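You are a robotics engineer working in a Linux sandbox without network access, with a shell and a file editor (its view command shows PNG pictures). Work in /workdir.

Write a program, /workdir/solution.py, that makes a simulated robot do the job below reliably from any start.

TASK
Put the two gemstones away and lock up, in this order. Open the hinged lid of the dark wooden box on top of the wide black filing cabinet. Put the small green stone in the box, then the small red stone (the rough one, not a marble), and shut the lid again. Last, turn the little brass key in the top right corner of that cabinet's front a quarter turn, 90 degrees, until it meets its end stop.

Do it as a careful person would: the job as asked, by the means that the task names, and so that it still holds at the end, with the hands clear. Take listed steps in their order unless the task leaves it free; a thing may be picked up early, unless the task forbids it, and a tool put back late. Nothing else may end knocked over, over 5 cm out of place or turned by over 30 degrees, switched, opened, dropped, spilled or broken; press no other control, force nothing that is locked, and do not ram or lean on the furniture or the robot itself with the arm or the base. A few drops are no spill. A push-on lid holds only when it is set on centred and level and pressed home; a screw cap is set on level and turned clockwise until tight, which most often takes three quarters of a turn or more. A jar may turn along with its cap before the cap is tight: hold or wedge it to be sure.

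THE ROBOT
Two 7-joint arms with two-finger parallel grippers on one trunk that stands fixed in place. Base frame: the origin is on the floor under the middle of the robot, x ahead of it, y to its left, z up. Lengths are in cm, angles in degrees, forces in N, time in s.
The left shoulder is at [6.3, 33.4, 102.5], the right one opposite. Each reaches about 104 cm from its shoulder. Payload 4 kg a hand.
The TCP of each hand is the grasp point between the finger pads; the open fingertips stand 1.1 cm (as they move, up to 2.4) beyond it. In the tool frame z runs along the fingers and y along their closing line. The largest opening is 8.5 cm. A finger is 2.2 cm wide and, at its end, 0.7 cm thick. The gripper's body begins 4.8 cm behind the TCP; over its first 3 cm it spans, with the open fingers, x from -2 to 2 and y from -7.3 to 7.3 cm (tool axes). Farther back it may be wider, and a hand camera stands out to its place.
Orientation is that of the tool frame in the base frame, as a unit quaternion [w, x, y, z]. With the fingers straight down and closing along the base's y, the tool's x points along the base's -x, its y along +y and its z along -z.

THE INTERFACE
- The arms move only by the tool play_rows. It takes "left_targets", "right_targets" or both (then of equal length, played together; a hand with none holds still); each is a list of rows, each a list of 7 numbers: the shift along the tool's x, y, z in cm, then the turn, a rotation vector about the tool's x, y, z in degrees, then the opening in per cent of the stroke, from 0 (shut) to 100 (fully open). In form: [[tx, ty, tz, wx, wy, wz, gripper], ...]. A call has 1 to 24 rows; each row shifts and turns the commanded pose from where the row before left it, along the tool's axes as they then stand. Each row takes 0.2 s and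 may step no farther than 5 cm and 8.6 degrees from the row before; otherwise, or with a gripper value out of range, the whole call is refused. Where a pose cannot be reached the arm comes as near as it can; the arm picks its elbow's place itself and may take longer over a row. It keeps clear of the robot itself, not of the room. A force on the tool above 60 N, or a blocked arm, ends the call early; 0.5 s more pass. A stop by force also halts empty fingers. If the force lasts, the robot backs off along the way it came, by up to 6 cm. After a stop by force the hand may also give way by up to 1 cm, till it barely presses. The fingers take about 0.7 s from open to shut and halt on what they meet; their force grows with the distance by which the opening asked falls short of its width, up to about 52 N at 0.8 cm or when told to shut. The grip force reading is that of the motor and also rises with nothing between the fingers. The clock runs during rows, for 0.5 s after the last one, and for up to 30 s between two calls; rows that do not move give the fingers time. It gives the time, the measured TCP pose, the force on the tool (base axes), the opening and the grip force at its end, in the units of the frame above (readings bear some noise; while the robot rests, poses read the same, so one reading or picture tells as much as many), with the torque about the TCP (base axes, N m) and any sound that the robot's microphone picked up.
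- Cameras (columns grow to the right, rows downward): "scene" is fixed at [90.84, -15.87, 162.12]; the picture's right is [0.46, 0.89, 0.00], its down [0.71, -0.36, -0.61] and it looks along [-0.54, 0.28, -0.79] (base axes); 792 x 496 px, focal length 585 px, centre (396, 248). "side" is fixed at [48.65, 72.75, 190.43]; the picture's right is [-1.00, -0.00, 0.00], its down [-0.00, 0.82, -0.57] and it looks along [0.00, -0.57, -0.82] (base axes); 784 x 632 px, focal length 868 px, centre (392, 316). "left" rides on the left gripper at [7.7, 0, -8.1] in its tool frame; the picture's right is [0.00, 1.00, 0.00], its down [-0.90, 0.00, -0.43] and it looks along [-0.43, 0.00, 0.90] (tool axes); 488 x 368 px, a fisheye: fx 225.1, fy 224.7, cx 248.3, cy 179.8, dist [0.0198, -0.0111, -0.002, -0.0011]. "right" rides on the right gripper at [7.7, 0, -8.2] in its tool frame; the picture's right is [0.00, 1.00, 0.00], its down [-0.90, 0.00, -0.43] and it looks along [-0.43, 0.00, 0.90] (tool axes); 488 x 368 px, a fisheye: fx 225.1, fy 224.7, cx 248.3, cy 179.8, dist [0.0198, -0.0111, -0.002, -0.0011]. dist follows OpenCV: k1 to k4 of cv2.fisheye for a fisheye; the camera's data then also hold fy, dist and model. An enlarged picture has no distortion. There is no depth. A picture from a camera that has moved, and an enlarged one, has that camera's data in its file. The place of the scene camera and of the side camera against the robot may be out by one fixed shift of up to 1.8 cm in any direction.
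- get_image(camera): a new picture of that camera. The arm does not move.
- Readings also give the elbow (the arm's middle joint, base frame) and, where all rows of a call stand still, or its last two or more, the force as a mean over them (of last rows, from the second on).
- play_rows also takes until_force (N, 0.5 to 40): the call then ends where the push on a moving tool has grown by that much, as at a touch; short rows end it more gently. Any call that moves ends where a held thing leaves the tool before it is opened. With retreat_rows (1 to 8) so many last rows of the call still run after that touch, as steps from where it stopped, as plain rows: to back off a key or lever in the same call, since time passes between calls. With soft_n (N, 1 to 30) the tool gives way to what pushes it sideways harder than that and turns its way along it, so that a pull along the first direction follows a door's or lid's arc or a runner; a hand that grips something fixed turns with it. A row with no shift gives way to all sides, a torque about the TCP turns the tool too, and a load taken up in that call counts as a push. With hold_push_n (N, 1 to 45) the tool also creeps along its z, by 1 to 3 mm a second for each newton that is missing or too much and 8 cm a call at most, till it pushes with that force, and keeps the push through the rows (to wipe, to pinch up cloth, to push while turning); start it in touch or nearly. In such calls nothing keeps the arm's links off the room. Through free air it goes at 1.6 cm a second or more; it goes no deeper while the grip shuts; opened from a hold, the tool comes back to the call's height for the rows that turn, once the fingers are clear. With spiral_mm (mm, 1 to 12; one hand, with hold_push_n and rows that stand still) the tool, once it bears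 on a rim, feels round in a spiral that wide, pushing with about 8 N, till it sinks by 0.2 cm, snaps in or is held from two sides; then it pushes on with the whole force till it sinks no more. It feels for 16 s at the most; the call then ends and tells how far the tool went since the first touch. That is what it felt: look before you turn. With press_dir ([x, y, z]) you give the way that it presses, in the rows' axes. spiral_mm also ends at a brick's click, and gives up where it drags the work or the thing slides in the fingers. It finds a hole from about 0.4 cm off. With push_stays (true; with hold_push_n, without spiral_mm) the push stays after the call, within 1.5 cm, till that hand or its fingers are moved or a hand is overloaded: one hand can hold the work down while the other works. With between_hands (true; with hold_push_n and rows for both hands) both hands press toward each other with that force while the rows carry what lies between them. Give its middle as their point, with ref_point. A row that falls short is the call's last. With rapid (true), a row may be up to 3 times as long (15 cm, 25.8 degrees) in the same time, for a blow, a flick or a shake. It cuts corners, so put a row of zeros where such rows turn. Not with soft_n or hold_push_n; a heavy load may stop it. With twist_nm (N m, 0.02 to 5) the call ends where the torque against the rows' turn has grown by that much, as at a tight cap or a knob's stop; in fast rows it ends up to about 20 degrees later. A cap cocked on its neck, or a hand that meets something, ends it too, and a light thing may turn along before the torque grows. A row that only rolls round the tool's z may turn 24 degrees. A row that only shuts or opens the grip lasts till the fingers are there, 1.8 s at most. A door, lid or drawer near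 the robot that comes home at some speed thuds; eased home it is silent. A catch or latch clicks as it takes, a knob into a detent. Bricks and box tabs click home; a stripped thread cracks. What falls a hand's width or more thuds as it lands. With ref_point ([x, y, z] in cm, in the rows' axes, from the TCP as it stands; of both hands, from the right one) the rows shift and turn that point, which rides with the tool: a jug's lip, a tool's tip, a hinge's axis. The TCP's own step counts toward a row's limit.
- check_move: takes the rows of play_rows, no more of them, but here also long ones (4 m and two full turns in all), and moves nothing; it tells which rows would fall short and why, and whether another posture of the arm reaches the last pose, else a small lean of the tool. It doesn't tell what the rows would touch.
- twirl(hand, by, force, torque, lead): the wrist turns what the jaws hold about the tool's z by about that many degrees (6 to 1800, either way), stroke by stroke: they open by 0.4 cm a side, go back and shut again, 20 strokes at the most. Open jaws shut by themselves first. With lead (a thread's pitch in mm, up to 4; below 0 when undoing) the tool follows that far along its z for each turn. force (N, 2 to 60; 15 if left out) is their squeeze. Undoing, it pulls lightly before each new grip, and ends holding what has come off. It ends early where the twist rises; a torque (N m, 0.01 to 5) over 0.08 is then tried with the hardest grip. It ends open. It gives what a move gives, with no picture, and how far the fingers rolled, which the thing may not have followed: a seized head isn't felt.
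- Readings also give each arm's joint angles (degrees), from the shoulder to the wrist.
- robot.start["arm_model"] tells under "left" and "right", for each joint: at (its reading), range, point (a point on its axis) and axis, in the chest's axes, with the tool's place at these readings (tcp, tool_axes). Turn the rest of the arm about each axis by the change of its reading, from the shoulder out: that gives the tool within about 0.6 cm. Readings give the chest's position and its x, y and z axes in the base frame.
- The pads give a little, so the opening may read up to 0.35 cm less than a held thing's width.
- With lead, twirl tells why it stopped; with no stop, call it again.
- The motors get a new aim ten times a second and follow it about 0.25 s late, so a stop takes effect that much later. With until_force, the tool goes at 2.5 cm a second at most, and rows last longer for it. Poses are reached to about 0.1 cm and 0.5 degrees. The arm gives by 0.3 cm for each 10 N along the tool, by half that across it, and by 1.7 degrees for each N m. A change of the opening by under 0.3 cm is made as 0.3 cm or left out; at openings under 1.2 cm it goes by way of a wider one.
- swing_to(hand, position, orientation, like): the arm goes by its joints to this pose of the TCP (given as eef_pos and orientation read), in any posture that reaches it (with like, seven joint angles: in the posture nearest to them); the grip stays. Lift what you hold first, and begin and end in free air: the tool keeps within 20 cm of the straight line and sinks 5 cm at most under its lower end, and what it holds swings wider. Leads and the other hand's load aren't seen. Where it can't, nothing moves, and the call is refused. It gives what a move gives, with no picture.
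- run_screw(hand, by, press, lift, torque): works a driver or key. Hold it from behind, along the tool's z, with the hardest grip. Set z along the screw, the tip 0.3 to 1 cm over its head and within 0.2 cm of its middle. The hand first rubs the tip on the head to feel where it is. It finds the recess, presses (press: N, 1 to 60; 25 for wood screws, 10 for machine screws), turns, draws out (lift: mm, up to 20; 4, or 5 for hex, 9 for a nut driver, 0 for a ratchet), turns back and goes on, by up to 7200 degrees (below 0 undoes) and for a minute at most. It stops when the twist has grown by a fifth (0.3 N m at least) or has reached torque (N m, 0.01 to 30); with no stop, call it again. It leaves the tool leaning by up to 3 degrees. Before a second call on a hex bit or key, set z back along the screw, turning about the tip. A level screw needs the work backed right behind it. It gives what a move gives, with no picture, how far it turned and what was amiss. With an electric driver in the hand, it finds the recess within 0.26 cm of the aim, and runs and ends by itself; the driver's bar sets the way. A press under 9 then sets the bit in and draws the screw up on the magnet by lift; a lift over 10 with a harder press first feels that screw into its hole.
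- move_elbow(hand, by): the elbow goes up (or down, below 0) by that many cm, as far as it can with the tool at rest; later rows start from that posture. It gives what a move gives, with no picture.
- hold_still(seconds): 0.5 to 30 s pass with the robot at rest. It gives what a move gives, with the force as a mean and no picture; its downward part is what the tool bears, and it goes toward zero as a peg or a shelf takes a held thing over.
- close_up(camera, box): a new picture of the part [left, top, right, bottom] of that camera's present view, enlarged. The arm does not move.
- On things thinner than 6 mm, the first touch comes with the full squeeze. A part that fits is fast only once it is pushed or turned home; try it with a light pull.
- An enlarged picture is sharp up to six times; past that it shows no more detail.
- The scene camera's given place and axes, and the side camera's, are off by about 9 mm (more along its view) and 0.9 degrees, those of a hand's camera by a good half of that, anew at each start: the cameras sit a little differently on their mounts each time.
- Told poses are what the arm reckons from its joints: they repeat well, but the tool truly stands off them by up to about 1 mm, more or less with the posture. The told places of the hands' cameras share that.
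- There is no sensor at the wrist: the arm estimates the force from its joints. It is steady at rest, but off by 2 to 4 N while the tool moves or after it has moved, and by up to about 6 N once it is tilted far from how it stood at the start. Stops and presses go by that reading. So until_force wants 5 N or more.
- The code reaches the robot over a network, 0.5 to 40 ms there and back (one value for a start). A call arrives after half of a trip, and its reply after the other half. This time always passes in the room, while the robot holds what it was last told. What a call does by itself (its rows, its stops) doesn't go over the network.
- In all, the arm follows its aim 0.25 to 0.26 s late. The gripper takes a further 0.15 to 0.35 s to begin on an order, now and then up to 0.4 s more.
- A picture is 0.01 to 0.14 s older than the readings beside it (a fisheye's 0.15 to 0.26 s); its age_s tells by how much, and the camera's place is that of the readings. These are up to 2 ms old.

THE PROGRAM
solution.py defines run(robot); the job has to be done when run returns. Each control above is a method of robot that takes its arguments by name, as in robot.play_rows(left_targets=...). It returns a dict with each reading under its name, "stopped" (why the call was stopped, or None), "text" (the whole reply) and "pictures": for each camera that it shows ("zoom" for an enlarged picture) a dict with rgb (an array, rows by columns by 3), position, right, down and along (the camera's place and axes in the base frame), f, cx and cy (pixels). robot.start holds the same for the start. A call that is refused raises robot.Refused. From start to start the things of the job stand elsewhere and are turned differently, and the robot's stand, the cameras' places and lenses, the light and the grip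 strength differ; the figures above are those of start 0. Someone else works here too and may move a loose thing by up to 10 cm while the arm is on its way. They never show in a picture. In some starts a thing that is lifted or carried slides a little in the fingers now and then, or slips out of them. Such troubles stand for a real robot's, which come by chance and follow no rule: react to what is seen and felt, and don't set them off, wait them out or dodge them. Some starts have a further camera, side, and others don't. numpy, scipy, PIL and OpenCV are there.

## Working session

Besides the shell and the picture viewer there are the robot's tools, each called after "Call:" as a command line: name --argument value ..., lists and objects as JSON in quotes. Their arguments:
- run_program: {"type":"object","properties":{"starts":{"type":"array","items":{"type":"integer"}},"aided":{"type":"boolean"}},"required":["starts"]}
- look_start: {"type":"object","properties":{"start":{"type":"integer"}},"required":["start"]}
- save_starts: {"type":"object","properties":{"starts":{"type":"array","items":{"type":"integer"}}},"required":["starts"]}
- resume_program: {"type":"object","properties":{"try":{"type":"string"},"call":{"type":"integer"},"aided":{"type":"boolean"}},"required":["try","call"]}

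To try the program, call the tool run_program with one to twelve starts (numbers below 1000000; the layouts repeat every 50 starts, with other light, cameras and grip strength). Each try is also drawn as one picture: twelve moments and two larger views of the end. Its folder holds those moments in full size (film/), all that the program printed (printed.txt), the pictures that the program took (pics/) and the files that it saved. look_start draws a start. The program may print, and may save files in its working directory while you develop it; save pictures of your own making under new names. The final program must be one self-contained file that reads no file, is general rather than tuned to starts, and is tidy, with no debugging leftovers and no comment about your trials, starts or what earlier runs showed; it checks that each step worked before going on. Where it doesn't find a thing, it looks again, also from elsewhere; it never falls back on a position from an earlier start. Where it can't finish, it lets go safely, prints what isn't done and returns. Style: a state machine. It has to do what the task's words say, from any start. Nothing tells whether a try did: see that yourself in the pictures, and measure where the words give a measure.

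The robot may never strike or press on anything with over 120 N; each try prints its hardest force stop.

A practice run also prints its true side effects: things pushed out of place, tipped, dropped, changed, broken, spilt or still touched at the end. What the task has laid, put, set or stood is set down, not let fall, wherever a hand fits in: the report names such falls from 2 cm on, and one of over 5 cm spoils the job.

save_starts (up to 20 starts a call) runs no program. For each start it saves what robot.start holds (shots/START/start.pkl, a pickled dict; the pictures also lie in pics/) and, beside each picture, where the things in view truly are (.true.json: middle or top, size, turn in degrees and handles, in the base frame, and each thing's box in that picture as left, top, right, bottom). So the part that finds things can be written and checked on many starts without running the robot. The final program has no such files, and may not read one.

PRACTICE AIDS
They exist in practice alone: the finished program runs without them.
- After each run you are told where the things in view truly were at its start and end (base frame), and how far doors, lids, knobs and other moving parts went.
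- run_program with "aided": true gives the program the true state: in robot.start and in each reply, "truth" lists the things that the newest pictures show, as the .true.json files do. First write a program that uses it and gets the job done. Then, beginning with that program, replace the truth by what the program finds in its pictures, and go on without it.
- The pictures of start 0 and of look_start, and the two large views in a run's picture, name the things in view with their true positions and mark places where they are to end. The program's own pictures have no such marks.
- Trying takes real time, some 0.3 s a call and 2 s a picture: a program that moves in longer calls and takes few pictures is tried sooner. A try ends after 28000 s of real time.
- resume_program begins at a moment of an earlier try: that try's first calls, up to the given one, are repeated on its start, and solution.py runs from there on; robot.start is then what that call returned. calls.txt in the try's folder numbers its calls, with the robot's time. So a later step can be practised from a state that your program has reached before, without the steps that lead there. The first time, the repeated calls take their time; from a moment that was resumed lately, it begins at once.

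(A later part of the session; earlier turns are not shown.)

```bash
cd /workdir && cat src/10_geometry.py
```

```text
"""Puts the two gemstones into the keepsake box, shuts its lid and turns the cabinet's key.

Lengths are in cm and angles in degrees; poses are 4 x 4 matrices in the base frame.
Everything is found with the hands' cameras, which are first checked against the fingers.
The parts of the file: geometry, planning, pictures, finding the things, the arms, and the job's state machine.
"""
import functools
import itertools
from collections import Counter
from dataclasses import dataclass, field, replace

import cv2
import numpy as np
from scipy.optimize import least_squares
from scipy.spatial import cKDTree
from scipy.spatial.transform import Rotation

X, Y, Z = np.eye(3)

# Sizes of the things. Where they stand is always found in the pictures.
BOX_HALF, BOX_HEIGHT, BOX_WALL, BOX_FLOOR = 7.0, 10.0, 0.6, 0.75
HINGE = np.array([-7.0, 0.0, 10.1])                  # in the box's frame, whose x points to the tab
LID_MIDDLE, LID_HALF = np.array([7.0, 0.0, 0.7]), np.array([7.0, 7.0, 0.7])      # in the lid's frame
TAB_MIDDLE, TAB_HALF = np.array([14.5, 0.0, 0.41]), np.array([0.5, 1.5, 0.21])
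LID_OPENINGS = ((97, 0), (90, 1.5), (82, 3), (74, 4.5), (66, 6))     # angles to open it to, with their handicaps
LID_STAYS = (20.0, 106.0)                            # the angles at which an open lid can stand
CABINET_DEPTH, CABINET_WIDTH, CABINET_HEIGHT, TRAY_DEPTH = 61.5, 47.5, 72.0, 11.0
BOW_OUT, BOW_HALF, KEY_TURN = 2.45, np.array([1.11, 0.1, 1.08]), 90.0
GOBLET_PROFILE = ((0.0, 2.0, 4.9), (2.0, 8.5, 3.0), (8.5, 11.0, 4.6), (11.0, 13.5, 6.1), (13.5, 17.2, 6.8))
DISH_RADIUS, DISH_HEIGHT = 3.7, 2.3
STONE_HEIGHT, STONE_SHOULDER = 1.85, 1.3

# The robot.
STROKE, PAD_HALF_WIDTH, PAD_THICKNESS, PAD_LENGTH = 8.52, 1.1, 0.65, 3.75
WRIST_BACK, WRIST_REACH = 31.0, 73.1
KEY_GAP = 2.5                                        # the fingers' opening on their way to and from the key


class Trouble(Exception):
    """A step did not work out; the state machine decides what to do about it."""


# ---------------------------------------------------------------- geometry

def unit(v):
    return v / np.linalg.norm(v, axis=-1, keepdims=True)


def shift(offset):
    offset = np.asarray(offset, float)
    pose = np.tile(np.eye(4), offset.shape[:-1] + (1, 1))
    pose[..., :3, 3] = offset
    return pose


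def spin(axis, degrees):
    vectors = np.radians(degrees)[..., None] * axis
    pose = shift(np.zeros(vectors.shape))
    pose[..., :3, :3] = Rotation.from_rotvec(vectors.reshape(-1, 3)).as_matrix().reshape(vectors.shape + (3,))
    return pose


def along(axis, lengths):
    return shift(np.asarray(lengths, float)[..., None] * axis)


def place_of(pose):
    return pose[..., :3, 3]


def apply(pose, points):
    """Carries points from the pose's own frame into the outer one."""
    points = np.asarray(points)
    if points.ndim == 1:
        return pose[..., :3, :3] @ points + place_of(pose)
    return points @ np.swapaxes(pose[..., :3, :3], -1, -2) + place_of(pose)[..., None, :]


def bearing(way):
    return np.degrees(np.arctan2(way[1], way[0]))


def heading_of(frame):
    return bearing(frame[:, 0])


def turn_between(a, b):
    """The rotation vector from pose a to pose b, in a's axes."""
    return Rotation.from_matrix(a[:3, :3].T @ b[:3, :3]).as_rotvec(degrees=True)


def grid(*axes):
    return [values.ravel() for values in np.meshgrid(*axes, indexing="ij")]


def shortage(value, wanted):
    """0 where a value is as large as wanted, and 1 where there is nothing of it."""
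    return np.maximum(1 - value / wanted, 0)


def refine(rate, mean, spread, rounds, count, seed=0):
    """Seeks the least cost by sampling ever closer round the best samples; returns all of them, best first."""
    rng, mean = np.random.default_rng(seed), np.array(mean, float)
    samples, costs, scatter = mean[None], rate(mean[None]), np.diag(np.square(spread))
    for _ in range(rounds):
        new = rng.multivariate_normal(mean, scatter, count)
        samples, costs = np.concatenate([samples, new]), np.concatenate([costs, rate(new)])
        order = np.argsort(costs)
        samples, costs = samples[order], costs[order]
        elite = samples[:max(count // 8, 6)]
        mean, scatter = elite.mean(0), 0.25 * scatter + 1.1 * np.cov(elite.T)
    return samples, costs


def hand_down(heading, tilt):
    """Fingers down with the camera towards heading, then tipped towards it by tilt."""
    return spin(Z, heading) @ spin(Y, -np.asarray(tilt, float)) @ spin(X, 180.0)


def outside(excess):
    """Signed distance from how far a point exceeds a solid along each of its axes."""
    return np.sqrt(sum(np.maximum(e, 0) ** 2 for e in excess)) + np.minimum(np.maximum.reduce(excess), 0)


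@dataclass
class Block:
    frame: np.ndarray
    half: np.ndarray
    rounding: tuple = (0.0, 0.0, 0.0)       # of the edges along each axis

    def local(self, points):
        return (points - place_of(self.frame)) @ self.frame[:3, :3]

    def corners(self):
        return apply(self.frame, np.stack(grid(*[(1, -1)] * 3), -1) * self.half)

    def distance(self, points):
        return outside(list(np.moveaxis(np.abs(self.local(points)) - self.half, -1, 0)))

    def hides(self, points, eye):
        """Whether the block lies between the eye and each point."""
        start = self.local(eye)
        span = self.local(points) - start + 1e-9
        low, high = (-self.half - start) / span, (self.half - start) / span
        enter, leave = np.minimum(low, high).max(-1), np.maximum(low, high).min(-1)
        return (enter < leave) & (enter < 1) & (leave > 0)

    def edges(self, eye, outline_only=False):
        """The edges that face the eye, by their ends in the block's own frame."""
        eye, found = self.local(eye), []
        for axis, first, second in itertools.product(range(3), (1, -1), (1, -1)):
            way, corner = np.eye(3)[axis], np.roll([0, first, second], axis)
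            facing = (corner * eye > self.half).sum()
            if facing == 1 or (facing == 2 and not outline_only):
                core = corner * (self.half - self.rounding[axis])
                outward = np.cross(way, core - eye) if facing == 1 else corner
                middle = core + self.rounding[axis] * unit(outward) * np.sign(outward @ corner)
                length = self.half[axis] - np.delete(self.rounding, axis).max()
                found.append([middle + length * way, middle - length * way])
        return np.array(found).reshape(-1, 2, 3)

    def grown(self, margin):
        return Block(self.frame, self.half + margin)


class Walls(Block):
    """The four walls of an open box."""

    def distance(self, points):
        x, y, z = np.moveaxis(np.abs(self.local(points)) - self.half, -1, 0)
        ring = outside([x + 1.4, y + 1.4]) - 1.4
        return outside([np.abs(ring + BOX_WALL / 2) - BOX_WALL / 2, z])


@dataclass
class Column:
    foot: np.ndarray
    height: float
    radius: float

    def distance(self, points):
        x, y, z = np.moveaxis(points - self.foot, -1, 0)
        return outside([np.hypot(x, y) - self.radius, np.abs(z - self.height / 2) - self.height / 2])

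    def hides(self, points, eye):
        low, high = (-0.9 * self.radius, -0.9 * self.radius, 0), (0.9 * self.radius, 0.9 * self.radius, self.height)
        return block_between(shift(self.foot), low, high).hides(points, eye)


class Cloud:
    """Balls of one size round a set of points."""

    def __init__(self, points, radius):
        self.tree, self.radius = cKDTree(points), radius

    def distance(self, points):
        return np.minimum(self.tree.query(points, distance_upper_bound=self.radius + 12)[0], 99) - self.radius


def block_between(frame, low, high):
    low, high = np.array(low, float), np.array(high, float)
    return Block(frame @ shift((low + high) / 2), (high - low) / 2)


def clearance(centres, radii, solids):
    """The least distance between balls (on the last axis but one) and solids."""
    least = np.full(centres.shape[:-2], 99.0)
    for solid in solids:
        least = np.minimum(least, (solid.distance(centres) - radii).min(-1))
    return least


@dataclass
class Box:
    frame: np.ndarray       # on the cabinet's top under the box's middle, x towards the tab
    angle: float = 0.0      # of the lid

    def lid_frame(self, angle=None):
        return self.frame @ shift(HINGE) @ spin(Y, -np.asarray(self.angle if angle is None else angle, float))

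    def lid(self):
        return Block(self.lid_frame() @ shift(LID_MIDDLE), LID_HALF, (0.14, 0.14, 0.14))

    def tab(self):
        return Block(self.lid_frame() @ shift(TAB_MIDDLE), TAB_HALF, (0.12, 0.12, 0.12))

    def body(self, kind=Block):
        half = np.array([BOX_HALF, BOX_HALF, BOX_HEIGHT / 2])
        return kind(self.frame @ along(Z, BOX_HEIGHT / 2), half, (0.3, 0.3, 1.2))

    def blocks(self):
        return self.body(), self.lid(), self.tab()

    def walls(self):
        inner = BOX_HALF - BOX_WALL
        return [block_between(self.frame @ spin(Z, turn), (inner, -BOX_HALF, 0), (BOX_HALF, BOX_HALF, BOX_HEIGHT))
                for turn in (0.0, 90.0, 180.0, 270.0)]

    def skin(self):
        """Points on the sides of the shut box."""
        x, y, z = grid(*[np.linspace(-BOX_HALF, BOX_HALF, 8)] * 2, np.linspace(1, BOX_HEIGHT + 1.5, 3))
        return apply(self.frame, np.stack([x, y, z], -1)[np.maximum(abs(x), abs(y)) == BOX_HALF])

    def holds(self, point):
        return np.abs(self.body().local(point)[:2]).max() < BOX_HALF - BOX_WALL


@dataclass
class Stone:
    name: str
    length: float
    width: float
    firm: float             # the widest opening at which it sits firmly in the fingers
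    tint: tuple             # the redness at which its colour begins, and at which it is certain
    on_rock: bool = False   # whether its colour sits on a base of pale rock
    middle: np.ndarray = None
    spot: np.ndarray = None     # the middle of its coloured part
    heading: float = 0.0    # of its long side
    handled: bool = False   # whether it has been picked up
    fell: bool = False      # whether it has slipped out of the fingers since it was last set down
    stowed: bool = False

    def frame(self):
        return shift(self.middle) @ spin(Z, self.heading)

    def may_hide_colour(self):
        """Whether it may lie upside down, with only its rock in sight."""
        return self.on_rock and self.handled

    def solid(self):
        return Column(self.middle - Z * STONE_HEIGHT / 2, STONE_HEIGHT, self.length / 2)

    def breadth(self, heading):
        off = np.radians(heading - self.heading)
        return np.hypot(self.length * np.cos(off), self.width * np.sin(off))


@dataclass
class Key:
    frame: np.ndarray       # in the middle of the bow, x into the lock and z up
    angle: float            # of the bow, clockwise from upright

    def bow(self):
        return Block(self.frame @ spin(X, self.angle), BOW_HALF, (0.05, 0.05, 0.05))


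@dataclass
class Scene:
    """What has been found so far."""
    cabinet: np.ndarray = None      # the top's front right corner, x to the back and y to the left
    box: Box = None
    lid_unsure: bool = False        # whether the lid may stand at any angle
    stones: list = field(default_factory=list)
    clutter: dict = field(default_factory=dict)

    def top(self):
        return self.cabinet[2, 3]

    def overhang(self, points, margin):
        """By how much points lie outside the cabinet's top, less a margin along its open edges."""
        return np.maximum(margin - ((points - place_of(self.cabinet)) @ self.cabinet[:3, :2]).min(-1), 0)

    def peril(self, points):
        """How bad it would be to lose a stone at these points: the higher, the farther it may roll, over an
        edge or in among the goblet and the dish."""
        height = np.maximum(points[..., 2] - self.top(), 0)
        below, roll = points - (height - 1)[..., None] * Z, 5 + 0.6 * height
        room = clearance(below[..., None, :], 0.0, itertools.chain(*self.clutter.values()))
        return height / 5 + 25 * (self.overhang(points, roll) / (roll + 3)) ** 2 + 10 * shortage(room, roll) ** 2

    def furniture(self):
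        """The cabinet, and the space round it that the arms stay out of: the tray behind it, the marble
        run that overhangs it on the left, the shelves on the right, and its top till that has been seen."""
        if self.cabinet is None:
            return []
        zones = [((0, 0, -100), (CABINET_DEPTH, 120, 0)), ((CABINET_DEPTH - TRAY_DEPTH, -100, -100), (120, 120, 100)),
                 ((2, CABINET_WIDTH + 1.5, 0), (120, 120, 100)), ((28, -120, -100), (120, -45, 100))]
        zones += [] if self.box else [((-3, -3, 0), (120, 120, 27))]
        marble_run = Column(apply(self.cabinet, [27.5, 54.5, 27]), 40, 15)
        return [block_between(self.cabinet, *zone) for zone in zones] + [marble_run]

    def lying(self):
        """The stones that are known to lie on the top."""
        return [stone for stone in self.stones if stone.middle is not None and not stone.stowed]

    def things(self, but=()):
        """What stands on the top besides the box."""
        stones = [stone.solid() for stone in self.lying() if stone.name not in but]
        return [*itertools.chain(*self.clutter.values()), *stones]

    def solids(self, but=(), lid=True, furniture=True):
        found = self.things(but) + (self.furniture() if furniture else [])
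        if self.box:
            found += [self.box.body(Walls)]
        if self.box and lid:
            boxes = [Box(self.box.frame, angle) for angle in range(0, 101, 20)] if self.lid_unsure else [self.box]
            found += [part for box in boxes for part in (box.lid(), box.tab())]
        return found

    def screens(self):
        """What may stand in a camera's way."""
        return self.clutter.get("goblet", []) + (self.box.walls() + [self.box.lid()] if self.box else [])


def link_angle(gap):
    return np.arcsin((gap / 2 - 0.57) / 5.75)


def fingertip(gap):
    """How far the fingertips stand beyond the TCP at this opening."""
    return 5.75 * np.cos(link_angle(gap)) - 3.3


@functools.lru_cache(maxsize=None)
def hand_balls(gap, fingers=True):
    """The hand as balls in the tool's frame: (centres, radii)."""
    y, tip, swing = gap / 2, fingertip(gap), 0.7 - link_angle(gap)
    knuckle = (3.06 + 3.15 * np.cos(swing) + 0.37 * np.sin(swing), 3.15 * np.sin(swing) - 0.37 * np.cos(swing) - 8.35)
    outer, inner, root = np.array([(y + 2.8, tip - 5.15), (y + 0.85, tip - 4.55), (1.32, -7.9)])
    fork = 0.62 * inner + 0.38 * root
    mirrored = [(0.15, inner, outer, 0.6), (0.75, outer, knuckle, 0.62), (0.0, knuckle, (3.06, -8.35), 0.8),
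                (0.75, inner, fork, 0.62), (1.25, fork, root, 0.65),
                (0.0, (1.2, -6.2), (3.0, -8.7), 1.25), (1.9, (1.9, -11.4), (1.9, -11.4), 1.2)]
    if fingers:
        mirrored += [(0.8, (y + 0.33, tip - 0.33), (y + 0.33, tip - PAD_LENGTH), 0.36),
                     (0.0, (y + 0.7, tip - 1.3), (y + 0.7, tip - PAD_LENGTH), 0.7)]
    rods = [((i * x, j * a[0], a[1]), (i * x, j * b[0], b[1]), r)
            for x, a, b, r in mirrored for i in ((1, -1) if x else (1,)) for j in (1, -1)]
    rods += [((-4.85, side, -8.9), (-4.85, side, -11.4), 0.8) for side in (0.8, -0.8)]
    rods += [((8.0, 0, -9.9), (8.0, 0, -9.9), 1.9), ((4.0, 0, -12.1), (6.5, 0, -10.8), 0.8),
             ((6.2, -3, -15.2), (6.2, 3, -15.2), 1.9), ((0, 0, -13.8), (0, 0, -18), 4.0),
             ((0, 0, -22), (0, 0, -26), 4.6)]
    centres, radii = [], []
    for a, b, r in rods:
        count = 1 + int(np.ceil(np.linalg.norm(np.subtract(a, b)) / max(1.3 * r, 0.9)))
        centres.extend(np.linspace(a, b, count))
        radii.extend([r] * count)
    return np.array(centres), np.array(radii)


def fewer_balls(centres, radii, cell=3.2):
    """Larger balls that each enclose those within one cell of a lattice."""
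    groups = np.unique(np.round(centres / cell), axis=0, return_inverse=True)[1].ravel()
    members = [groups == group for group in np.unique(groups)]
    middles = np.array([(centres[some].min(0) + centres[some].max(0)) / 2 for some in members])
    reaches = np.linalg.norm(centres - middles[groups], axis=1) + radii
    return middles, np.array([reaches[some].max() for some in members])


def hand_clearance(poses, balls, solids):
    return clearance(apply(poses, balls[0]), balls[1], solids)


def pads(gap):
    """The two finger pads as blocks in the tool's frame."""
    half = np.array([PAD_HALF_WIDTH, PAD_THICKNESS / 2, PAD_LENGTH / 2])
    return [Block(shift([0, side * (gap / 2 + half[1]), fingertip(gap) - half[2]]), half) for side in (1, -1)]


class Chain:
    """The kinematics of one arm, for many postures at once."""

    def __init__(self, start, side):
        model = start["arm_model"][side]
        chest = shift(start["chest position"])
        chest[:3, :3] = np.transpose(start["chest axes"])
        self.zero, self.limits = np.array(model["at"]), np.array(model["range"])
        self.points = apply(chest, np.array(model["point"]))
        self.axes = unit(np.array(model["axis"]) @ chest[:3, :3].T)
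        self.crosses = np.array([np.cross(axis, np.eye(3)).T for axis in self.axes])
        self.tool = read_pose(start, side)
        self.shoulder = self.points[1]
        self.trunk = [block_between(chest, (-9, -48, -36), (16, 48, -28)), Column(apply(chest, [-6, 0, -30.]), 100, 6)]

    def forward(self, joints):
        """The tool's poses, and each joint's place and axis."""
        angles = np.radians(joints - self.zero)[..., None, None]
        steps = np.eye(3) + np.sin(angles) * self.crosses + (1 - np.cos(angles)) * (self.crosses @ self.crosses)
        pose = shift(np.zeros(joints.shape[:-1] + (3,)))
        places, axes = [], []
        for j, point in enumerate(self.points):
            places.append(apply(pose, point))
            axes.append(pose[..., :3, :3] @ self.axes[j])
            pose[..., :3, :3] = pose[..., :3, :3] @ steps[..., j, :, :]
            pose[..., :3, 3] = places[-1] - pose[..., :3, :3] @ point
        return pose @ self.tool, np.stack(places, -2), np.stack(axes, -2)

    def inverse(self, poses, joints, rounds, pull=0.0):
        """Postures near the given ones that reach the poses, and what they miss by.

        With pull, the arm's spare freedom is used to centre its joints and raise its elbow.
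        """
        for count in range(rounds + 1):
            tool, places, axes = self.forward(joints)
            twist = Rotation.from_matrix(poses[:, :3, :3] @ np.swapaxes(tool[:, :3, :3], 1, 2)).as_rotvec()
            error = np.concatenate([place_of(poses) - place_of(tool), 25 * twist], 1)
            if count == rounds:
                return joints, np.linalg.norm(error, axis=1)
            rates = np.concatenate([np.cross(axes, place_of(tool)[:, None] - places), 25 * axes], 2)
            wish = np.zeros_like(joints)
            if pull and count < rounds - 5:
                centred = (joints - self.limits.mean(1)) / (np.ptp(self.limits, axis=1) / 2)
                wish = -pull * centred ** 5
                wish[:, :3] += pull / 100 * np.cross(axes[:, :3], places[:, 3:4] - places[:, :3])[..., 2]
            error = error - np.einsum("nj,njk->nk", wish, rates)
            amounts = np.linalg.solve(np.swapaxes(rates, 1, 2) @ rates + 0.3 * np.eye(6), error[..., None])
            step = np.degrees(wish + (rates @ amounts)[..., 0])
            step *= np.minimum(1, 25 / (np.abs(step).max(1, keepdims=True) + 1e-9))
            joints = np.clip(joints + step, self.limits[:, 0] + 2, self.limits[:, 1] - 2)

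    def track(self, paths, joints):
        """The postures along each path, from postures at the paths' beginnings, and the worst miss."""
        postures, worst = [], np.zeros(len(paths))
        for k in range(paths.shape[1]):
            joints, miss = self.inverse(paths[:, k], joints, 5)
            postures.append(joints)
            worst = np.maximum(worst, miss)
        return np.stack(postures, 1), worst

    def margin(self, joints):
        return np.minimum(joints - self.limits[:, 0], self.limits[:, 1] - joints).min(-1)

    def stretch(self, poses):
        """How far the wrist would be beyond its reach."""
        return np.linalg.norm(apply(poses, -WRIST_BACK * Z) - self.shoulder, axis=-1) - WRIST_REACH

    def link_balls(self, joints):
        """The wrist, the forearm and the outer half of the upper arm as balls."""
        places = self.forward(joints)[1]
        forearm = np.linspace(places[..., 5, :], places[..., 3, :], 8, axis=-2)
        upper = np.linspace(places[..., 3, :], places[..., 2, :], 5, axis=-2)[..., 1:, :]
        return np.concatenate([forearm, upper], -2), np.array([6.0] + [4.8] * 5 + [5.5, 7.0, 5.5, 5, 5, 5])


def read_pose(reply, side):
    pose = shift(reply[side + "_eef_pos"])
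    pose[:3, :3] = Rotation.from_quat(np.roll(reply[side + "_orientation"], -1)).as_matrix()
    return pose
```

```bash
cd /workdir && cat src/50_arm.py; cat tools/dev.py; cat tools/mont.py | head -30; cat tools/build.sh; cat tools/ed.py
```

```text
# ---------------------------------------------------------------- the arms

class Arm:
    """One arm with its gripper and its camera."""
    SEEDS = np.array([[15, 30, swivel, 70, 0, bend, roll] for swivel, bend, roll in
                      [(0, 55, -120), (0, 55, 0), (0, 55, 120), (0, -45, -120), (0, -45, 0), (0, -45, 120),
                       (45, 55, -60), (-45, 55, 60)]], float)

    def __init__(self, robot, side):
        self.robot, self.side, self.chain = robot, side, Chain(robot.start, side)
        self.read(robot.start)
        self.asked, self.mount, self.sight = STROKE, np.eye(4), None
        self.load = self.held = None                # the stone in the fingers, and its frame in the tool's
        self.doubt, self.rng = 0.0, np.random.default_rng(4)
        rest = shift([34, np.sign(self.chain.shoulder[1]) * 33, 112]) @ hand_down(0.0, 37)
        self.ready = self.chain.inverse(rest[None], np.array([[20, -20, 0, 120, 0, 45, -30.0]]), 50, pull=0.5)[0][0]

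    def at_rest(self):
        """The room that this arm takes up while it waits."""
        hand = apply(self.chain.forward(self.ready)[0], hand_balls(STROKE)[0])
        return [Cloud(self.chain.link_balls(self.ready)[0], 7.0), Cloud(hand, 4.0)]

    def balls(self):
        """The hand, with what it holds, as balls in the tool's frame."""
        centres, radii = hand_balls(round(max(self.gap, self.asked), 1))
        if self.load:
            return np.vstack([centres, place_of(self.held)]), np.append(radii, self.load.length / 2)
        return centres, radii

    def seeds(self):
        return np.vstack([self.SEEDS, self.joints])

    def whim(self, count):
        """Noise on the costs of plans, so that a step that failed is tried in another way."""
        return self.doubt * self.rng.random(count)

    def read(self, reply):
        """Takes the readings from a reply; tells why its call was stopped, if it was."""
        self.pose, self.joints = read_pose(reply, self.side), np.array(reply[self.side + "_joint angles"])
        self.gap, self.squeeze = reply[self.side + "_finger_gap"], reply[self.side + "_gripper_force"]
        return reply.get("stopped")

    def rows(self, poses, step, turn):
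        """Rows of at most this step and this turn that lead through the poses."""
        rows, pose = [], self.pose
        for goal in poses:
            twist, way = turn_between(pose, goal), place_of(goal) - place_of(pose)
            count = int(np.ceil(max(np.linalg.norm(way) / step, np.linalg.norm(twist) / turn, 0.1)))
            for _ in range(count):
                rows.append([*map(float, [*way / count @ pose[:3, :3], *twist / count]), 100 * self.asked / STROKE])
                pose = shift(way / count) @ pose @ spin(twist / count, 1.0)
        return rows

    def move(self, poses, step=3.0, turn=6.0, **stops):
        """Takes the tool straight through the poses; tells why it was stopped, if it was."""
        rows = self.rows(poses, step, turn)
        for begin in range(0, len(rows), 24):
            stopped = self.read(self.robot.play_rows(**{self.side + "_targets": rows[begin:begin + 24]}, **stops))
            if stopped:
                return stopped
        return None

    def reach(self, poses, **options):
        """As move, where nothing should be in the way."""
        stopped = self.move(poses, **options)
        if stopped or np.linalg.norm(place_of(self.pose) - place_of(poses[-1])) > 0.8:
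            raise Trouble(f"the {self.side} hand did not get there ({stopped})")

    def check(self, poses):
        rows = self.rows(poses, 400, 360)
        if "every row is in reach" not in self.robot.check_move(**{self.side + "_targets": rows})["text"]:
            raise Trouble(f"the {self.side} arm cannot follow the path")

    def grip(self, gap):
        gap = float(np.clip(gap, 0, STROKE))
        if abs(gap - self.asked) > 0.05:
            self.asked = gap
            self.read(self.robot.play_rows(**{self.side + "_targets": [[0] * 6 + [100 * gap / STROKE]]}))

    def swing(self, joints, splits=2):
        """Goes by the joints to a posture nearby; where that is refused, in two halves or else in a straight line."""
        pose, begin = self.chain.forward(joints)[0], self.joints
        if np.abs(joints - begin).max() < 1.5:
            return
        try:
            reply = self.robot.swing_to(hand=self.side, position=place_of(pose).tolist(), like=joints.tolist(),
                                        orientation=np.roll(Rotation.from_matrix(pose[:3, :3]).as_quat(), 1).tolist())
        except self.robot.Refused:
            if splits:
                self.swing((begin + joints) / 2, splits - 1)
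                self.swing(joints, splits - 1)
            else:
                self.reach([pose])
        else:
            if self.read(reply):
                raise Trouble(f"the {self.side} arm was stopped on its way ({reply['stopped']})")

    def travel(self, joints, scene):
        """Goes round everything in the scene to a posture."""
        for via in plan_transit(self, scene, joints):
            hops = int(np.ceil(np.max(np.abs(via - self.joints) / [40, 40, 40, 40, 60, 60, 190]) - 0.01))
            for posture in np.linspace(self.joints, via, hops + 1)[1:]:
                self.swing(posture)

    def settle(self):
        self.read(self.robot.hold_still(seconds=0.5))

    def picture(self, box=None):
        """A view through the hand's camera; with box, that part of it enlarged."""
        if box is None:
            picture = self.robot.get_image(camera=self.side)["pictures"][self.side]
        else:
            picture = self.robot.close_up(camera=self.side, box=box)["pictures"]["zoom"]
        return View(picture, self.mount, self.pose, self.gap, self.sight and self.sight.cast, bool(self.load))

    def look(self):
        self.settle()
        return self.picture()

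    def look_at(self, point, radius):
        self.settle()
        return self.picture_of(point, radius)

    def picture_of(self, point, radius):
        """An enlarged view of the room round a point."""
        point = apply(self.sight.tool @ np.linalg.inv(self.pose), point)
        size = np.array(self.sight.rgb.shape[1::-1])
        half = np.clip(radius * self.sight.scale(point), 35, 100)
        middle = np.clip(self.sight.project(point), half + 25, size - half - 25)
        return self.picture([int(edge) for edge in (*middle - half, *middle + half)])

    def calibrate(self):
        """Finds how the camera truly sits on the hand, from where it sees the fingers. Where they do not
        stand out well, the hand rolls to see them against something else."""
        fits = []
        for roll in (0, 40, -40):
            self.swing(self.ready + roll * np.eye(7)[6])
            views = []
            for gap in (0, STROKE):
                self.grip(gap)
                self.settle()
                views.append(self.picture([134, 146, 362, 340]))
            fits.append(fit_mount(*views))
            if fits[-1][1] > 0.7:
                break
        self.swing(self.ready)
        mount, agreeing = best_fit(fits)
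        if agreeing < 0.5:
            raise Trouble(f"the {self.side} camera does not see the fingers clearly")
        self.mount = mount
        self.sight = self.look()
import sys,time,pickle,json,glob,os
sys.path.insert(0,'/workdir/tools')
for _f in sorted(glob.glob('/workdir/src/[0-8]*.py')): exec(compile(open(_f).read(),_f,'exec'))
from mont import montage,gam
np.set_printoptions(precision=2,suppress=True,linewidth=200)
def truth(i):
    T={}
    for f in glob.glob(f'/workdir/shots/{i%50}/pics/*.true.json'):
        for t in json.load(open(f))['things']: T[t['name']]=t
    return T
def true_box(i):
    b=truth(i)['keepsake box']; return Box(shift([*b['centre'][:2],72])@spin(Z,b['yaw']-90.))
def true_cab(i):
    k=truth(i)['filing cabinet key']['pivot']; return shift([k[0]+.6,k[1]-4.2,72])
def meta(i):
    out={}
    for x in pickle.load(open(f'/workdir/runs/008_start{i}/meta.pkl','rb')):
        T=shift(x['pose'][0]); T[:3,:3]=x['pose'][1]; out[x['tag'],x['hand']]=(x['pic'],T,x['gap'])
    return out
SETS=(0,52,103,64,118,69,78,132)
def u8(a,lo=0,hi=255):
    a=np.clip((a-lo)/(hi-lo)*255,0,255).astype(np.uint8)
    return a[...,::-1].copy() if a.ndim==3 else cv2.cvtColor(a,cv2.COLOR_GRAY2BGR)
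class Run:
    def __init__(s,d):
        s.raw,s.calls=pickle.load(open(f'/workdir/runs/{d}/views.pkl','rb')); s.cache={}; s.states=[(float(l.split()[0]),l.split()[2]) for l in open(f'/workdir/runs/{d}/log.txt') if len(l.split())==3 and l.split()[2].isupper()]
    def state(s,t): return [n for u,n in s.states if u<t][-1]
    def carry(s,t): return s.state(t) in('STOW_STONE','SURVEY','INSPECT')
    def view(s,i):
        if i not in s.cache:
            p,a,k,t=s.raw[i]; k=dict(k,loaded=True) if len(a)==4 and 1.9<a[2]<3.15 and s.carry(t) else k; p=dict(p); p['rgb']=cv2.imdecode(p['rgb'],1) if p['rgb'].ndim<3 else p['rgb']
            v=View(p,*a,**k); v.t=t; v.idx=i; s.cache[i]=v
        return s.cache[i]
    def un(s,x):
        if isinstance(x,tuple) and len(x)==2 and isinstance(x[1],dict) and isinstance(x[0],str): return globals()[x[0]](**({'firm':2.9} if x[0]=='Stone' else {})|{k:s.un(v) for k,v in x[1].items()})
        if isinstance(x,dict): return {k:s.un(v) for k,v in x.items()}
        if isinstance(x,list): return [s.un(v) for v in x]
        return x
    def args(s,n):
        name,t,a,tr=s.calls[n]; a=list(a)
        a[0]=[s.view(i) for i in a[0]] if isinstance(a[0],list) else s.view(a[0])
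        if name=='track_box' and len(a)>2: a[2]=[s.view(i) for i in a[2]]
        return [a[0]]+[s.un(x) for x in a[1:]]
    def truth(s,n): return s.calls[n][3]
    def tbox(s,n):
        T=s.truth(n); b=T['keepsake box']; l=T.get('keepsake box lid')
        return Box(shift([*b['centre'][:2],72])@spin(Z,b['yaw']-90.),float(l['now']) if l else 0.)
def img(v,g=0.6,s=1):
    im=u8(255*(np.clip(v.rgb,0,255)/255)**g)
    return cv2.resize(im,None,fx=s,fy=s,interpolation=cv2.INTER_CUBIC) if s!=1 else im
def draw(im,v,edges,c=(0,255,0),s=1):
    for e in np.asarray(edges).reshape(-1,2,3):
        p=(v.project(np.linspace(e[0],e[1],8))+.5)*s-.5
        cv2.polylines(im,[np.round(p.clip(-5000,5000)*8).astype(np.int32)],False,c,1,cv2.LINE_AA,3)
    return im
def drawbox(im,v,b,c=(0,255,0),s=1):
    for bl in (b.body(),b.lid(),b.tab()): draw(im,v,carry(bl.frame,bl.edges(v.eye)),c,s)
    return im
def sheet(ims,name,cols=3,h=None):
    h=h or max(i.shape[0] for i in ims)
    ims=[cv2.resize(i,(int(i.shape[1]*h/i.shape[0]),h),interpolation=cv2.INTER_AREA) if i.shape[0]!=h else i for i in ims]
    rows=[np.hstack(ims[k:k+cols]) for k in range(0,len(ims),cols)]; w=max(r.shape[1] for r in rows)
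    cv2.imwrite('/workdir/view/'+name+'.jpg',np.vstack([np.pad(r,((0,0),(0,w-r.shape[1]),(0,0))) for r in rows]),[1,90])
import sys,cv2,numpy as np
def montage(ims,cols,out,labels=None,scale=1.0):
    ims=[cv2.resize(i,None,fx=scale,fy=scale,interpolation=cv2.INTER_AREA if scale<1 else cv2.INTER_CUBIC) for i in ims]
    h=max(i.shape[0] for i in ims);w=max(i.shape[1] for i in ims)
    rows=(len(ims)+cols-1)//cols
    M=np.zeros((rows*h,cols*w,3),np.uint8)
    for k,i in enumerate(ims):
        r,c=divmod(k,cols);M[r*h:r*h+i.shape[0],c*w:c*w+i.shape[1]]=i
        if labels: cv2.putText(M,str(labels[k]),(c*w+4,r*h+16),0,0.55,(0,255,255),2)
    cv2.imwrite(out,M)
def gam(i,g=0.6): return (255*(i/255.)**g).astype(np.uint8)
if __name__=='__main__':
    out=sys.argv[1];cols=int(sys.argv[2]);sc=float(sys.argv[3]);g=float(sys.argv[4]);fs=sys.argv[5:]
    montage([gam(cv2.imread(f),g) for f in fs],cols,out,[f.replace('/pics','')[-22:-4] for f in fs],sc)
#!/bin/bash
cd /workdir
if [ "$1" = final ]; then cat src/[1-8]*.py > solution.py; else cat src/*.py > solution.py; fi
python3 -m py_compile solution.py && wc -l solution.py
def sub(p,a,b):
    p='/workdir/src/'+p if not p.startswith('tools') else '/workdir/'+p; s=open(p).read(); assert s.count(a)==1,(p,a,s.count(a)); open(p,'w').write(s.replace(a,b))
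def span(p,a,b,new):
    p='/workdir/src/'+p; s=open(p).read(); assert s.count(a)==1,(p,a,s.count(a)); i=s.index(a); j=s.index(b,i+1) if b else len(s); open(p,'w').write(s[:i]+new+s[j:])
G,P,V,F,A,J,D='10_geometry.py 20_planning.py 30_views.py 40_finding.py 50_arm.py 60_job.py 90_dev.py'.split()
```

```bash
cd /workdir && R=runs/031_start1019/pics; python3 tools/mont.py view/a.jpg 3 0.85 0.55 $R/108_zoom.png $R/120_zoom.png $R/125_zoom.png $R/137_left.png $R/147_zoom.png $R/158_zoom.png; cat $R/125_zoom.json; cat $R/120_zoom.json; ls runs/031_start1019/film; cat src/90_dev.py
```

```text
{"position": [79.44, 13.74, 73.94], "right": [-0.0027, 1.0, -0.002], "down": [0.2485, 0.0026, 0.9686], "along": [0.9686, 0.0022, -0.2485], "f": 441.8, "cx": 253.3, "cy": 136.3, "age_s": 0.214}{"position": [72.56, 13.73, 79.76], "right": [-0.0017, 1.0, -0.0013], "down": [0.2545, 0.0017, 0.9671], "along": [0.9671, 0.0012, -0.2545], "f": 745.2, "cx": 252.4, "cy": 316.4, "age_s": 0.192}00_0s.png
01_22s.png
02_39s.png
03_58s.png
04_79s.png
05_96s.png
06_107s.png
07_129s.png
08_156s.png
09_190s.png
10_237s.png
11_303s.png

# ---- dev only
import pickle, time, traceback, copy
TRUTH = False
np.set_printoptions(precision=2, suppress=True, linewidth=200)
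class Spy:
    def __init__(s, robot):
        s.r=robot; s.start=robot.start; s.Refused=robot.Refused; s.truth={}; s.t=0; s.n=0; s.f=open('log.txt','w'); s.views=[]; s.take(robot.start); s.depth=0
    def take(s,r):
        for t in r.get('truth') or []: s.truth[t['name']]=t
    def log(s,*a): print(f'{s.t:6.1f} #{s.n}',*a,file=s.f,flush=True)
    def __getattr__(s,name):
        def call(**k):
            s.n+=1
            try: r=getattr(s.r,name)(**k)
            except s.Refused as e: s.log('  REFUSED',name,str(e)[:200]); raise
            s.take(r); s.t=r.get('time_s',s.t)
            h=k.get('hand') or ('left' if 'left_targets' in k else 'right')
            if name=='play_rows':
                rows=k[h+'_targets']; snd=[l for l in r['text'].split('\n') if 'sound' in l.lower() or 'heard' in l.lower()]
                s.log('  .rows',h[0],len(rows),f'g{rows[-1][-1]:.0f}','F',r[h+'_contact_force'],'T',r[h+'_wrist_torque'],'gap',r[h+'_finger_gap'],r[h+'_gripper_force'],(r['stopped'] or '')[:150],*snd)
            if name=='swing_to': s.log('  .swing',h[0],np.array(k['position']).round(),'dq',int(np.abs(np.array(r[h+'_joint angles'])-k['like']).max()),r['stopped'] or '')
            if name=='check_move' and 'every row' not in r['text']: s.log('  CHECK',r['text'][:400])
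            return r
        return call
def _tbox(T):
    b=T.get('keepsake box'); l=T.get('keepsake box lid')
    if not (b and l): return None
    a=np.array(l['axis']); h1=np.degrees(np.arctan2(a[0],-a[1])); h=b['yaw']-90.; h+=0.5*((h1-h+180)%360-180)
    B=Box(standing([*b['centre'][:2],h]),float(l['now']) if l['now']>.5 else 0.)
    e=np.mean([np.zeros(3),np.array(l['pivot'])-place_of(B.lid_frame()),np.array(l['handles'][0])-apply(B.lid_frame(),[14.7,0,.4])],0)
    return Box(shift(e*[1,1,0])@B.frame,B.angle)
def _short(x):
    if isinstance(x,Plan): return f'Plan c{x.cost:.1f} gap{x.gap:.1f} {x.detail} q{x.joints.round()}'.replace('np.float64','').replace('np.int64','')
    if isinstance(x,Box):
        v=box_values(x); t=_tbox(SPY.truth)
        if not t: return f'Box{v}'
        d=v-box_values(t); d[2]=(d[2]+180)%360-180
        return f"Box true{box_values(t).round(1)} err{d.round(1)} tab{t.tab().local(place_of(x.tab().frame))}"
    if isinstance(x,Key):
        k=SPY.truth.get('filing cabinet key')
        return f'Key{place_of(x.frame)} {x.angle:.1f}'+(f" err{place_of(x.frame)-k['handles'][0]} now {k['now']}" if k else '')
    if isinstance(x,(tuple,list)): return '('+', '.join(map(_short,x[:1] if x and isinstance(x[0],Column) else x[:3]))+')'
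    if isinstance(x,Column): return f'Col{x.foot}'
    if isinstance(x,np.ndarray): return str(x[:3,3] if x.shape==(4,4) else x)
    if isinstance(x,float): return f'{x:.2f}'
    return str(x)
def _true(name,a,r,tr):
    t=_tbox(SPY.truth)
    if name=='find_box' and t: return t
    if name=='track_box' and t: return t
    return r
CALLS=[]; SCORES=[]; _bf=best_fit
def best_fit(fits):
    r=_bf(fits); SCORES.append(r[1]); return r
def _wrap(name):
    f=globals()[name]
    def g(*a,**k):
        if SPY.depth: return f(*a,**k)
        keep=name[:4] in('find','meas','trac')
        if keep: CALLS.append((name,SPY.t,[[getattr(v,'idx',None) for v in x] if isinstance(x,list) and x and isinstance(x[0],View) else x.idx if isinstance(x,View) else _plain(x) for x in a],copy.deepcopy(SPY.truth)))
        t=time.process_time(); SPY.depth+=1; SCORES.clear()
        try: r=f(*a,**k)
        finally: SPY.depth-=1
        who=a[0].side[0] if isinstance(a[0],Arm) else ''
        st=[x for x in a if isinstance(x,Stone)]; tr=st and SPY.truth.get({'green':'malachite stone','red':'jasper stone'}[st[0].name])
        SPY.log(' ',name,who,f'[{len(CALLS)-1}]' if keep else '',_short(r) if name!='plan_transit' else len(r),*( [st[0].name] if st else []),*(['true',tr['centre'],tr['yaw']] if tr and keep else []),f'{time.process_time()-t:.1f}s',f'score {np.array(SCORES[-2:])}' if name[-4:] in('_box','_key') and keep else '')
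        return _true(name,a,r,tr) if TRUTH else r
    globals()[name]=g
def _plain(x):
    if isinstance(x,(Box,Stone,Scene,Column,Key)): return (type(x).__name__,{k:_plain(v) for k,v in vars(x).items()})
    if isinstance(x,dict): return {k:_plain(v) for k,v in x.items()}
    if isinstance(x,list): return [_plain(v) for v in x]
    return x
for _n in 'fit_mount find_cabinet find_box track_box find_goblet find_dish find_stone find_stowed measure_stone find_key track_key handier_place plan_slide plan_lid plan_pick plan_stow plan_lay plan_key plan_look plan_transit'.split(): _wrap(_n)
_vinit=View.__init__
def _vi(s,picture,*a,**k):
    _vinit(s,picture,*a,**k); s.idx=len(SPY.views); SPY.views.append((picture,a,k,SPY.t))
View.__init__=_vi
def _state(name):
    f=getattr(Job,name)
    def g(self):
        SPY.log(name.upper())
        try: return f(self)
        except Trouble as e: SPY.log('TROUBLE',e); raise
    g.__name__=name; setattr(Job,name,g)
for _n in 'prepare survey inspect judge_box slide_box open_lid shut_lid locate_stone pick_stone shift_stone stow_stone hand_over turn_key check_key recover finish'.split():
    if hasattr(Job,_n): _state(_n)
def run(robot):
    global SPY
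    SPY=Spy(robot)
    try: Job(SPY).run()
    except Exception: SPY.log(traceback.format_exc()); print(traceback.format_exc()[-600:])
    finally:
        for p,*_ in SPY.views: p['rgb']=cv2.imencode('.png',p['rgb'])[1] if p['rgb'].ndim==3 else p['rgb']
        pickle.dump((SPY.views,CALLS),open('views.pkl','wb'))
```

View /workdir/view/a.jpg

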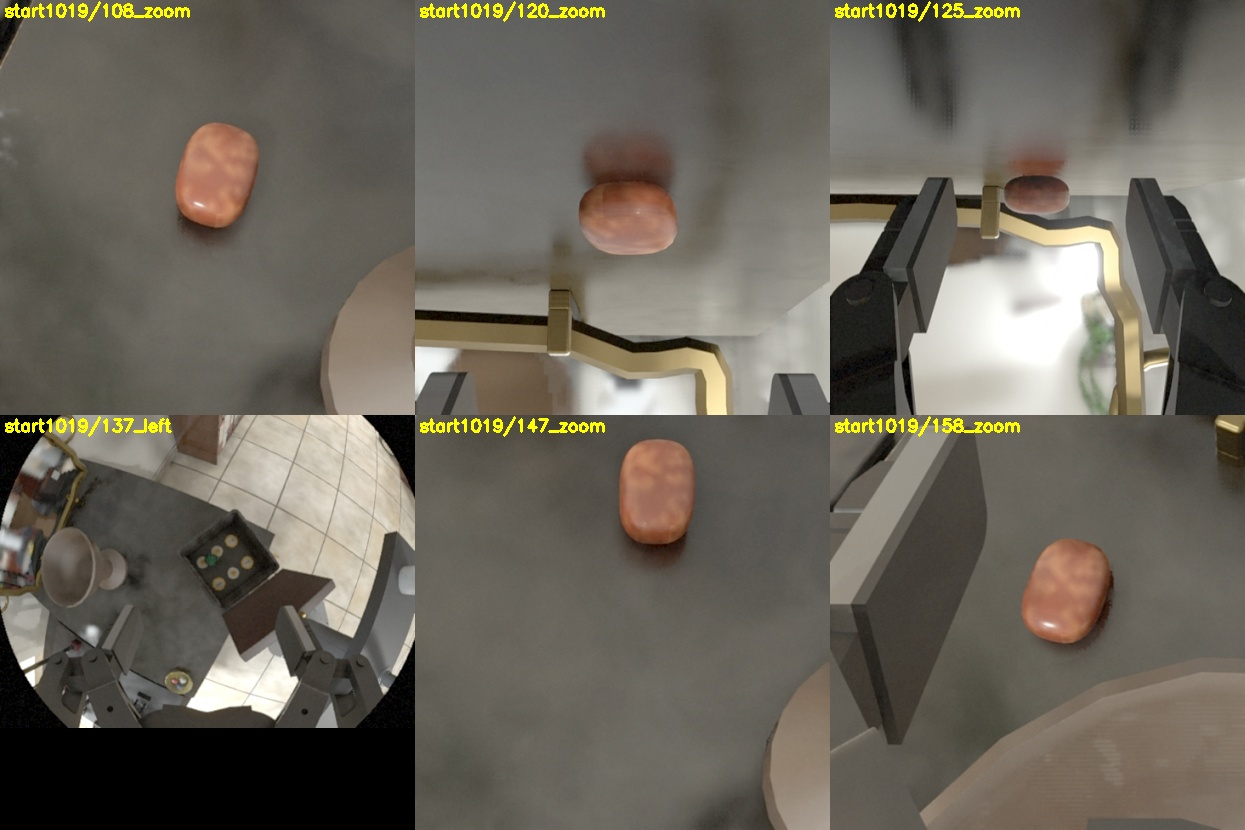

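```bash
cd /workdir; cat tools/randtest.py; cat tools/plantest.py; cat tools/par.sh; nproc; ls tools
```

```text
exec(open('/workdir/tools/plantest.py').read().split("if __name__")[0])
def rand(k):
    rng=np.random.default_rng(1000+k); job,sc=make(0)
    while True:
        i=int(rng.integers(40)); cab=true_cab(int(rng.integers(40)))
        rel=apply(np.linalg.inv(true_cab(i)),place_of(true_box(i).frame))+np.r_[rng.uniform(-3,3),rng.uniform(0,1.5),0]
        sc.cabinet=cab; sc.box=Box(cab@shift(rel)@spin(Z,rng.uniform(-180,180)))
        sc.clutter['goblet']=[Column(apply(cab,[32.9,24.5,a]),b-a,r+.1) for a,b,r in GOBLET_PROFILE]
        sc.clutter['dish']=[Column(apply(cab,[5.7,42.2,0]),DISH_HEIGHT,DISH_RADIUS)]
        if rel[0]>5 and place_of(sc.box.frame)[0]<92 and min(clearance(Box(sc.box.frame,a).lid().corners(),0.,sc.clutter['goblet']) for a in (0,100))>1 and clearance(sc.box.skin(),0.,sc.clutter['goblet'])>1.5: break
    pts=[]
    for st in sc.stones:
        while True:
            r=np.array([rng.uniform(1.5,30),rng.uniform(3,39),.92]); p=apply(cab,r)
            if sc.box.body().distance(p)>3 and np.hypot(*(r[:2]-[32.9,24.5]))>9 and np.hypot(*(r[:2]-[5.7,42.2]))>7 and all(np.linalg.norm(p-q)>6 for q in pts): break
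        pts.append(p); st.middle,st.heading=p,rng.uniform(0,360)
    return job,sc
def test(k):
    job,sc=rand(k); bad=[]; t=time.time(); home=box_values(sc.box)
    place=handier_place(job.arms,sc)
    if place is not None:
        if not job.best_plan(lambda a:plan_slide(a,sc,place),5)[1]: bad.append('noslide')
        sc.box=Box(place)
    a,p=job.best_plan(lambda a:plan_lid(a,sc,LID_OPENINGS),5)
    if not p: return k,['nolid',home.round()]
    if p.cost>7: bad.append(f'lid c{p.cost:.0f} to{p.detail[1]}')
    sc.box=Box(sc.box.frame,float(p.detail[1]))
    for st in sc.stones:
        best=None
        for a in job.arms:
            p=plan_pick(a,sc,st)
            if not p: continue
            q=plan_stow(a,sc,st,np.linalg.inv(p.poses[-1])@st.frame(),st.width); c=p.cost+(min(q.cost,12) if q else 12)
            if not best or c<best[0]: best=c,a,p,q
            if c<6: break
        rel=apply(np.linalg.inv(sc.cabinet),st.middle)
        where=f'rel{rel[:2].round()} inbox{sc.box.body().local(st.middle)[:2].round()} gob{np.hypot(*(rel[:2]-[32.9,24.5])):.0f}'
        if not best: bad.append(f'nopick {st.name} {where}')
        elif best[2].cost>9: bad.append(f'hardpick {st.name} c{best[2].cost:.0f} {where}')
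        elif not best[3] or best[3].detail>1.8: bad.append(f'handover {st.name} {best[1].side}')
        st.middle=None
    a,p=job.best_plan(lambda a:plan_lid(a,sc,[(0,0)]),5)
    if not p: bad.append('noshut')
    return k,bad
if __name__=='__main__':
    import multiprocessing as mp
    for k,b in mp.Pool(2).imap(test,eval(sys.argv[1])):
        if b: print(k,*b,flush=True)
exec(open('/workdir/tools/dev.py').read())
for kv in os.environ.get('SET','').split(): exec(kv)
class Rb: start=pickle.load(open('/workdir/shots/0/start.pkl','rb'))
def make(i):
    T=truth(i); job=Job(Rb); sc=job.scene; sc.cabinet=true_cab(i); sc.box=true_box(i)
    for st,nn in zip(sc.stones,('malachite stone','jasper stone')): st.middle,st.heading=np.array(T[nn]['centre']),T[nn]['yaw']
    sc.clutter['goblet']=[Column(apply(sc.cabinet,[32.9,24.5,a]),b-a,r+.1) for a,b,r in GOBLET_PROFILE]
    sc.clutter['dish']=[Column(apply(sc.cabinet,[5.7,42.2,0]),DISH_HEIGHT,DISH_RADIUS)]
    for a in job.arms: a.joints=a.ready
    return job,sc
def show(p):
    if not p: return None
    d,tg=p.detail
    return f"c{p.cost:.1f} to{tg} "+(f"PINCH r{d.roll:.0f} l{d.lean} p{np.array(d.pitches)} b{d.bite}" if isinstance(d,Pinch) else f"FORK r{d.roll:.0f} y{d.yaw}")
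def lid(i):
    job,sc=make(i); t=time.time()
    a,p=job.best_plan(lambda a:plan_lid(a,sc,LID_OPENINGS),5)
    return f'{i} {a and a.side[0]} {show(p)} t{time.time()-t:.0f}',p and p.detail[1]
def rest(i):
    job,sc=make(i); t=time.time(); sc.box.angle=float(os.environ.get('ANGLE',97)); out=[]
    for st in sc.stones:
        r=[]
        for a in job.arms:
            p=plan_pick(a,sc,st)
            if not p: r.append(a.side[0]+':-'); q=None; continue
            held=np.linalg.inv(p.poses[-1])@st.frame()
            q=plan_stow(a,sc,st,held,st.breadth(p.detail[0]+90))
            r.append(f"{a.side[0]}:c{p.cost:.1f} t{p.detail[1]} k{(p.detail[0]-st.heading+90)%180-90:.0f} "+(f"s{q.cost:.1f} lift{q.detail:.1f}" if q else 's-'))
            if q and p.cost+q.cost<6: break
        if q: st.middle=apply(q.poses[-1],place_of(held))
        out.append(' '.join(r))
    return f"{i} {' || '.join(out)} t{time.time()-t:.0f}",0
if __name__=='__main__':
    import multiprocessing as mp
    for l,_ in mp.Pool(2).imap(globals()[sys.argv[1]],[int(x) for x in sys.argv[2:]] or range(40)): print(l,flush=True)
#!/bin/bash
# usage: par.sh script mode
export OMP_NUM_THREADS=1
python3 $1 $2 $(seq 0 19) > /tmp/o1 2>&1 & python3 $1 $2 $(seq 20 39) >/tmp/o2 2>&1; wait; cat /tmp/o1 /tmp/o2
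2
base.py
boxdims.py
build.sh
carrytest.py
classes.py
dev.py
e1.py
e2.py
e3.py
e4.py
e5.py
e6.py
ed.py
evalbox.py
evalfind.py
evalkey.py
evalmoved.py
evalmoved2.py
evalmoved3.py
evalpale.py
evalrock.py
evalseq.py
evalstone.py
evalstone2.py
evaltrack.py
exp_flip.py
exp_hem.py
focal.py
handeye.py
handy.py
keydims.py
keytest.py
keyview.py
keyview2.py
kin.py
lg.sh
lids.py
mont.py
nopick.py
nopick2.py
par.sh
placetest.py
plantest.py
probe.py
randtest.py
scores.py
sep.py
slidetest.py
solution_031.py
summ.py
tr.sh
util.py
vis.py
```

```bash
cd /workdir && python3 tools/mont.py view/a.jpg 2 1.0 0.6 runs/031_start1019/film/08_156s.png runs/031_start1019/film/11_303s.png runs/031_start1019/pics/000_side.png runs/031_start1019/pics/000_scene.png
```

```text
(no output)
```

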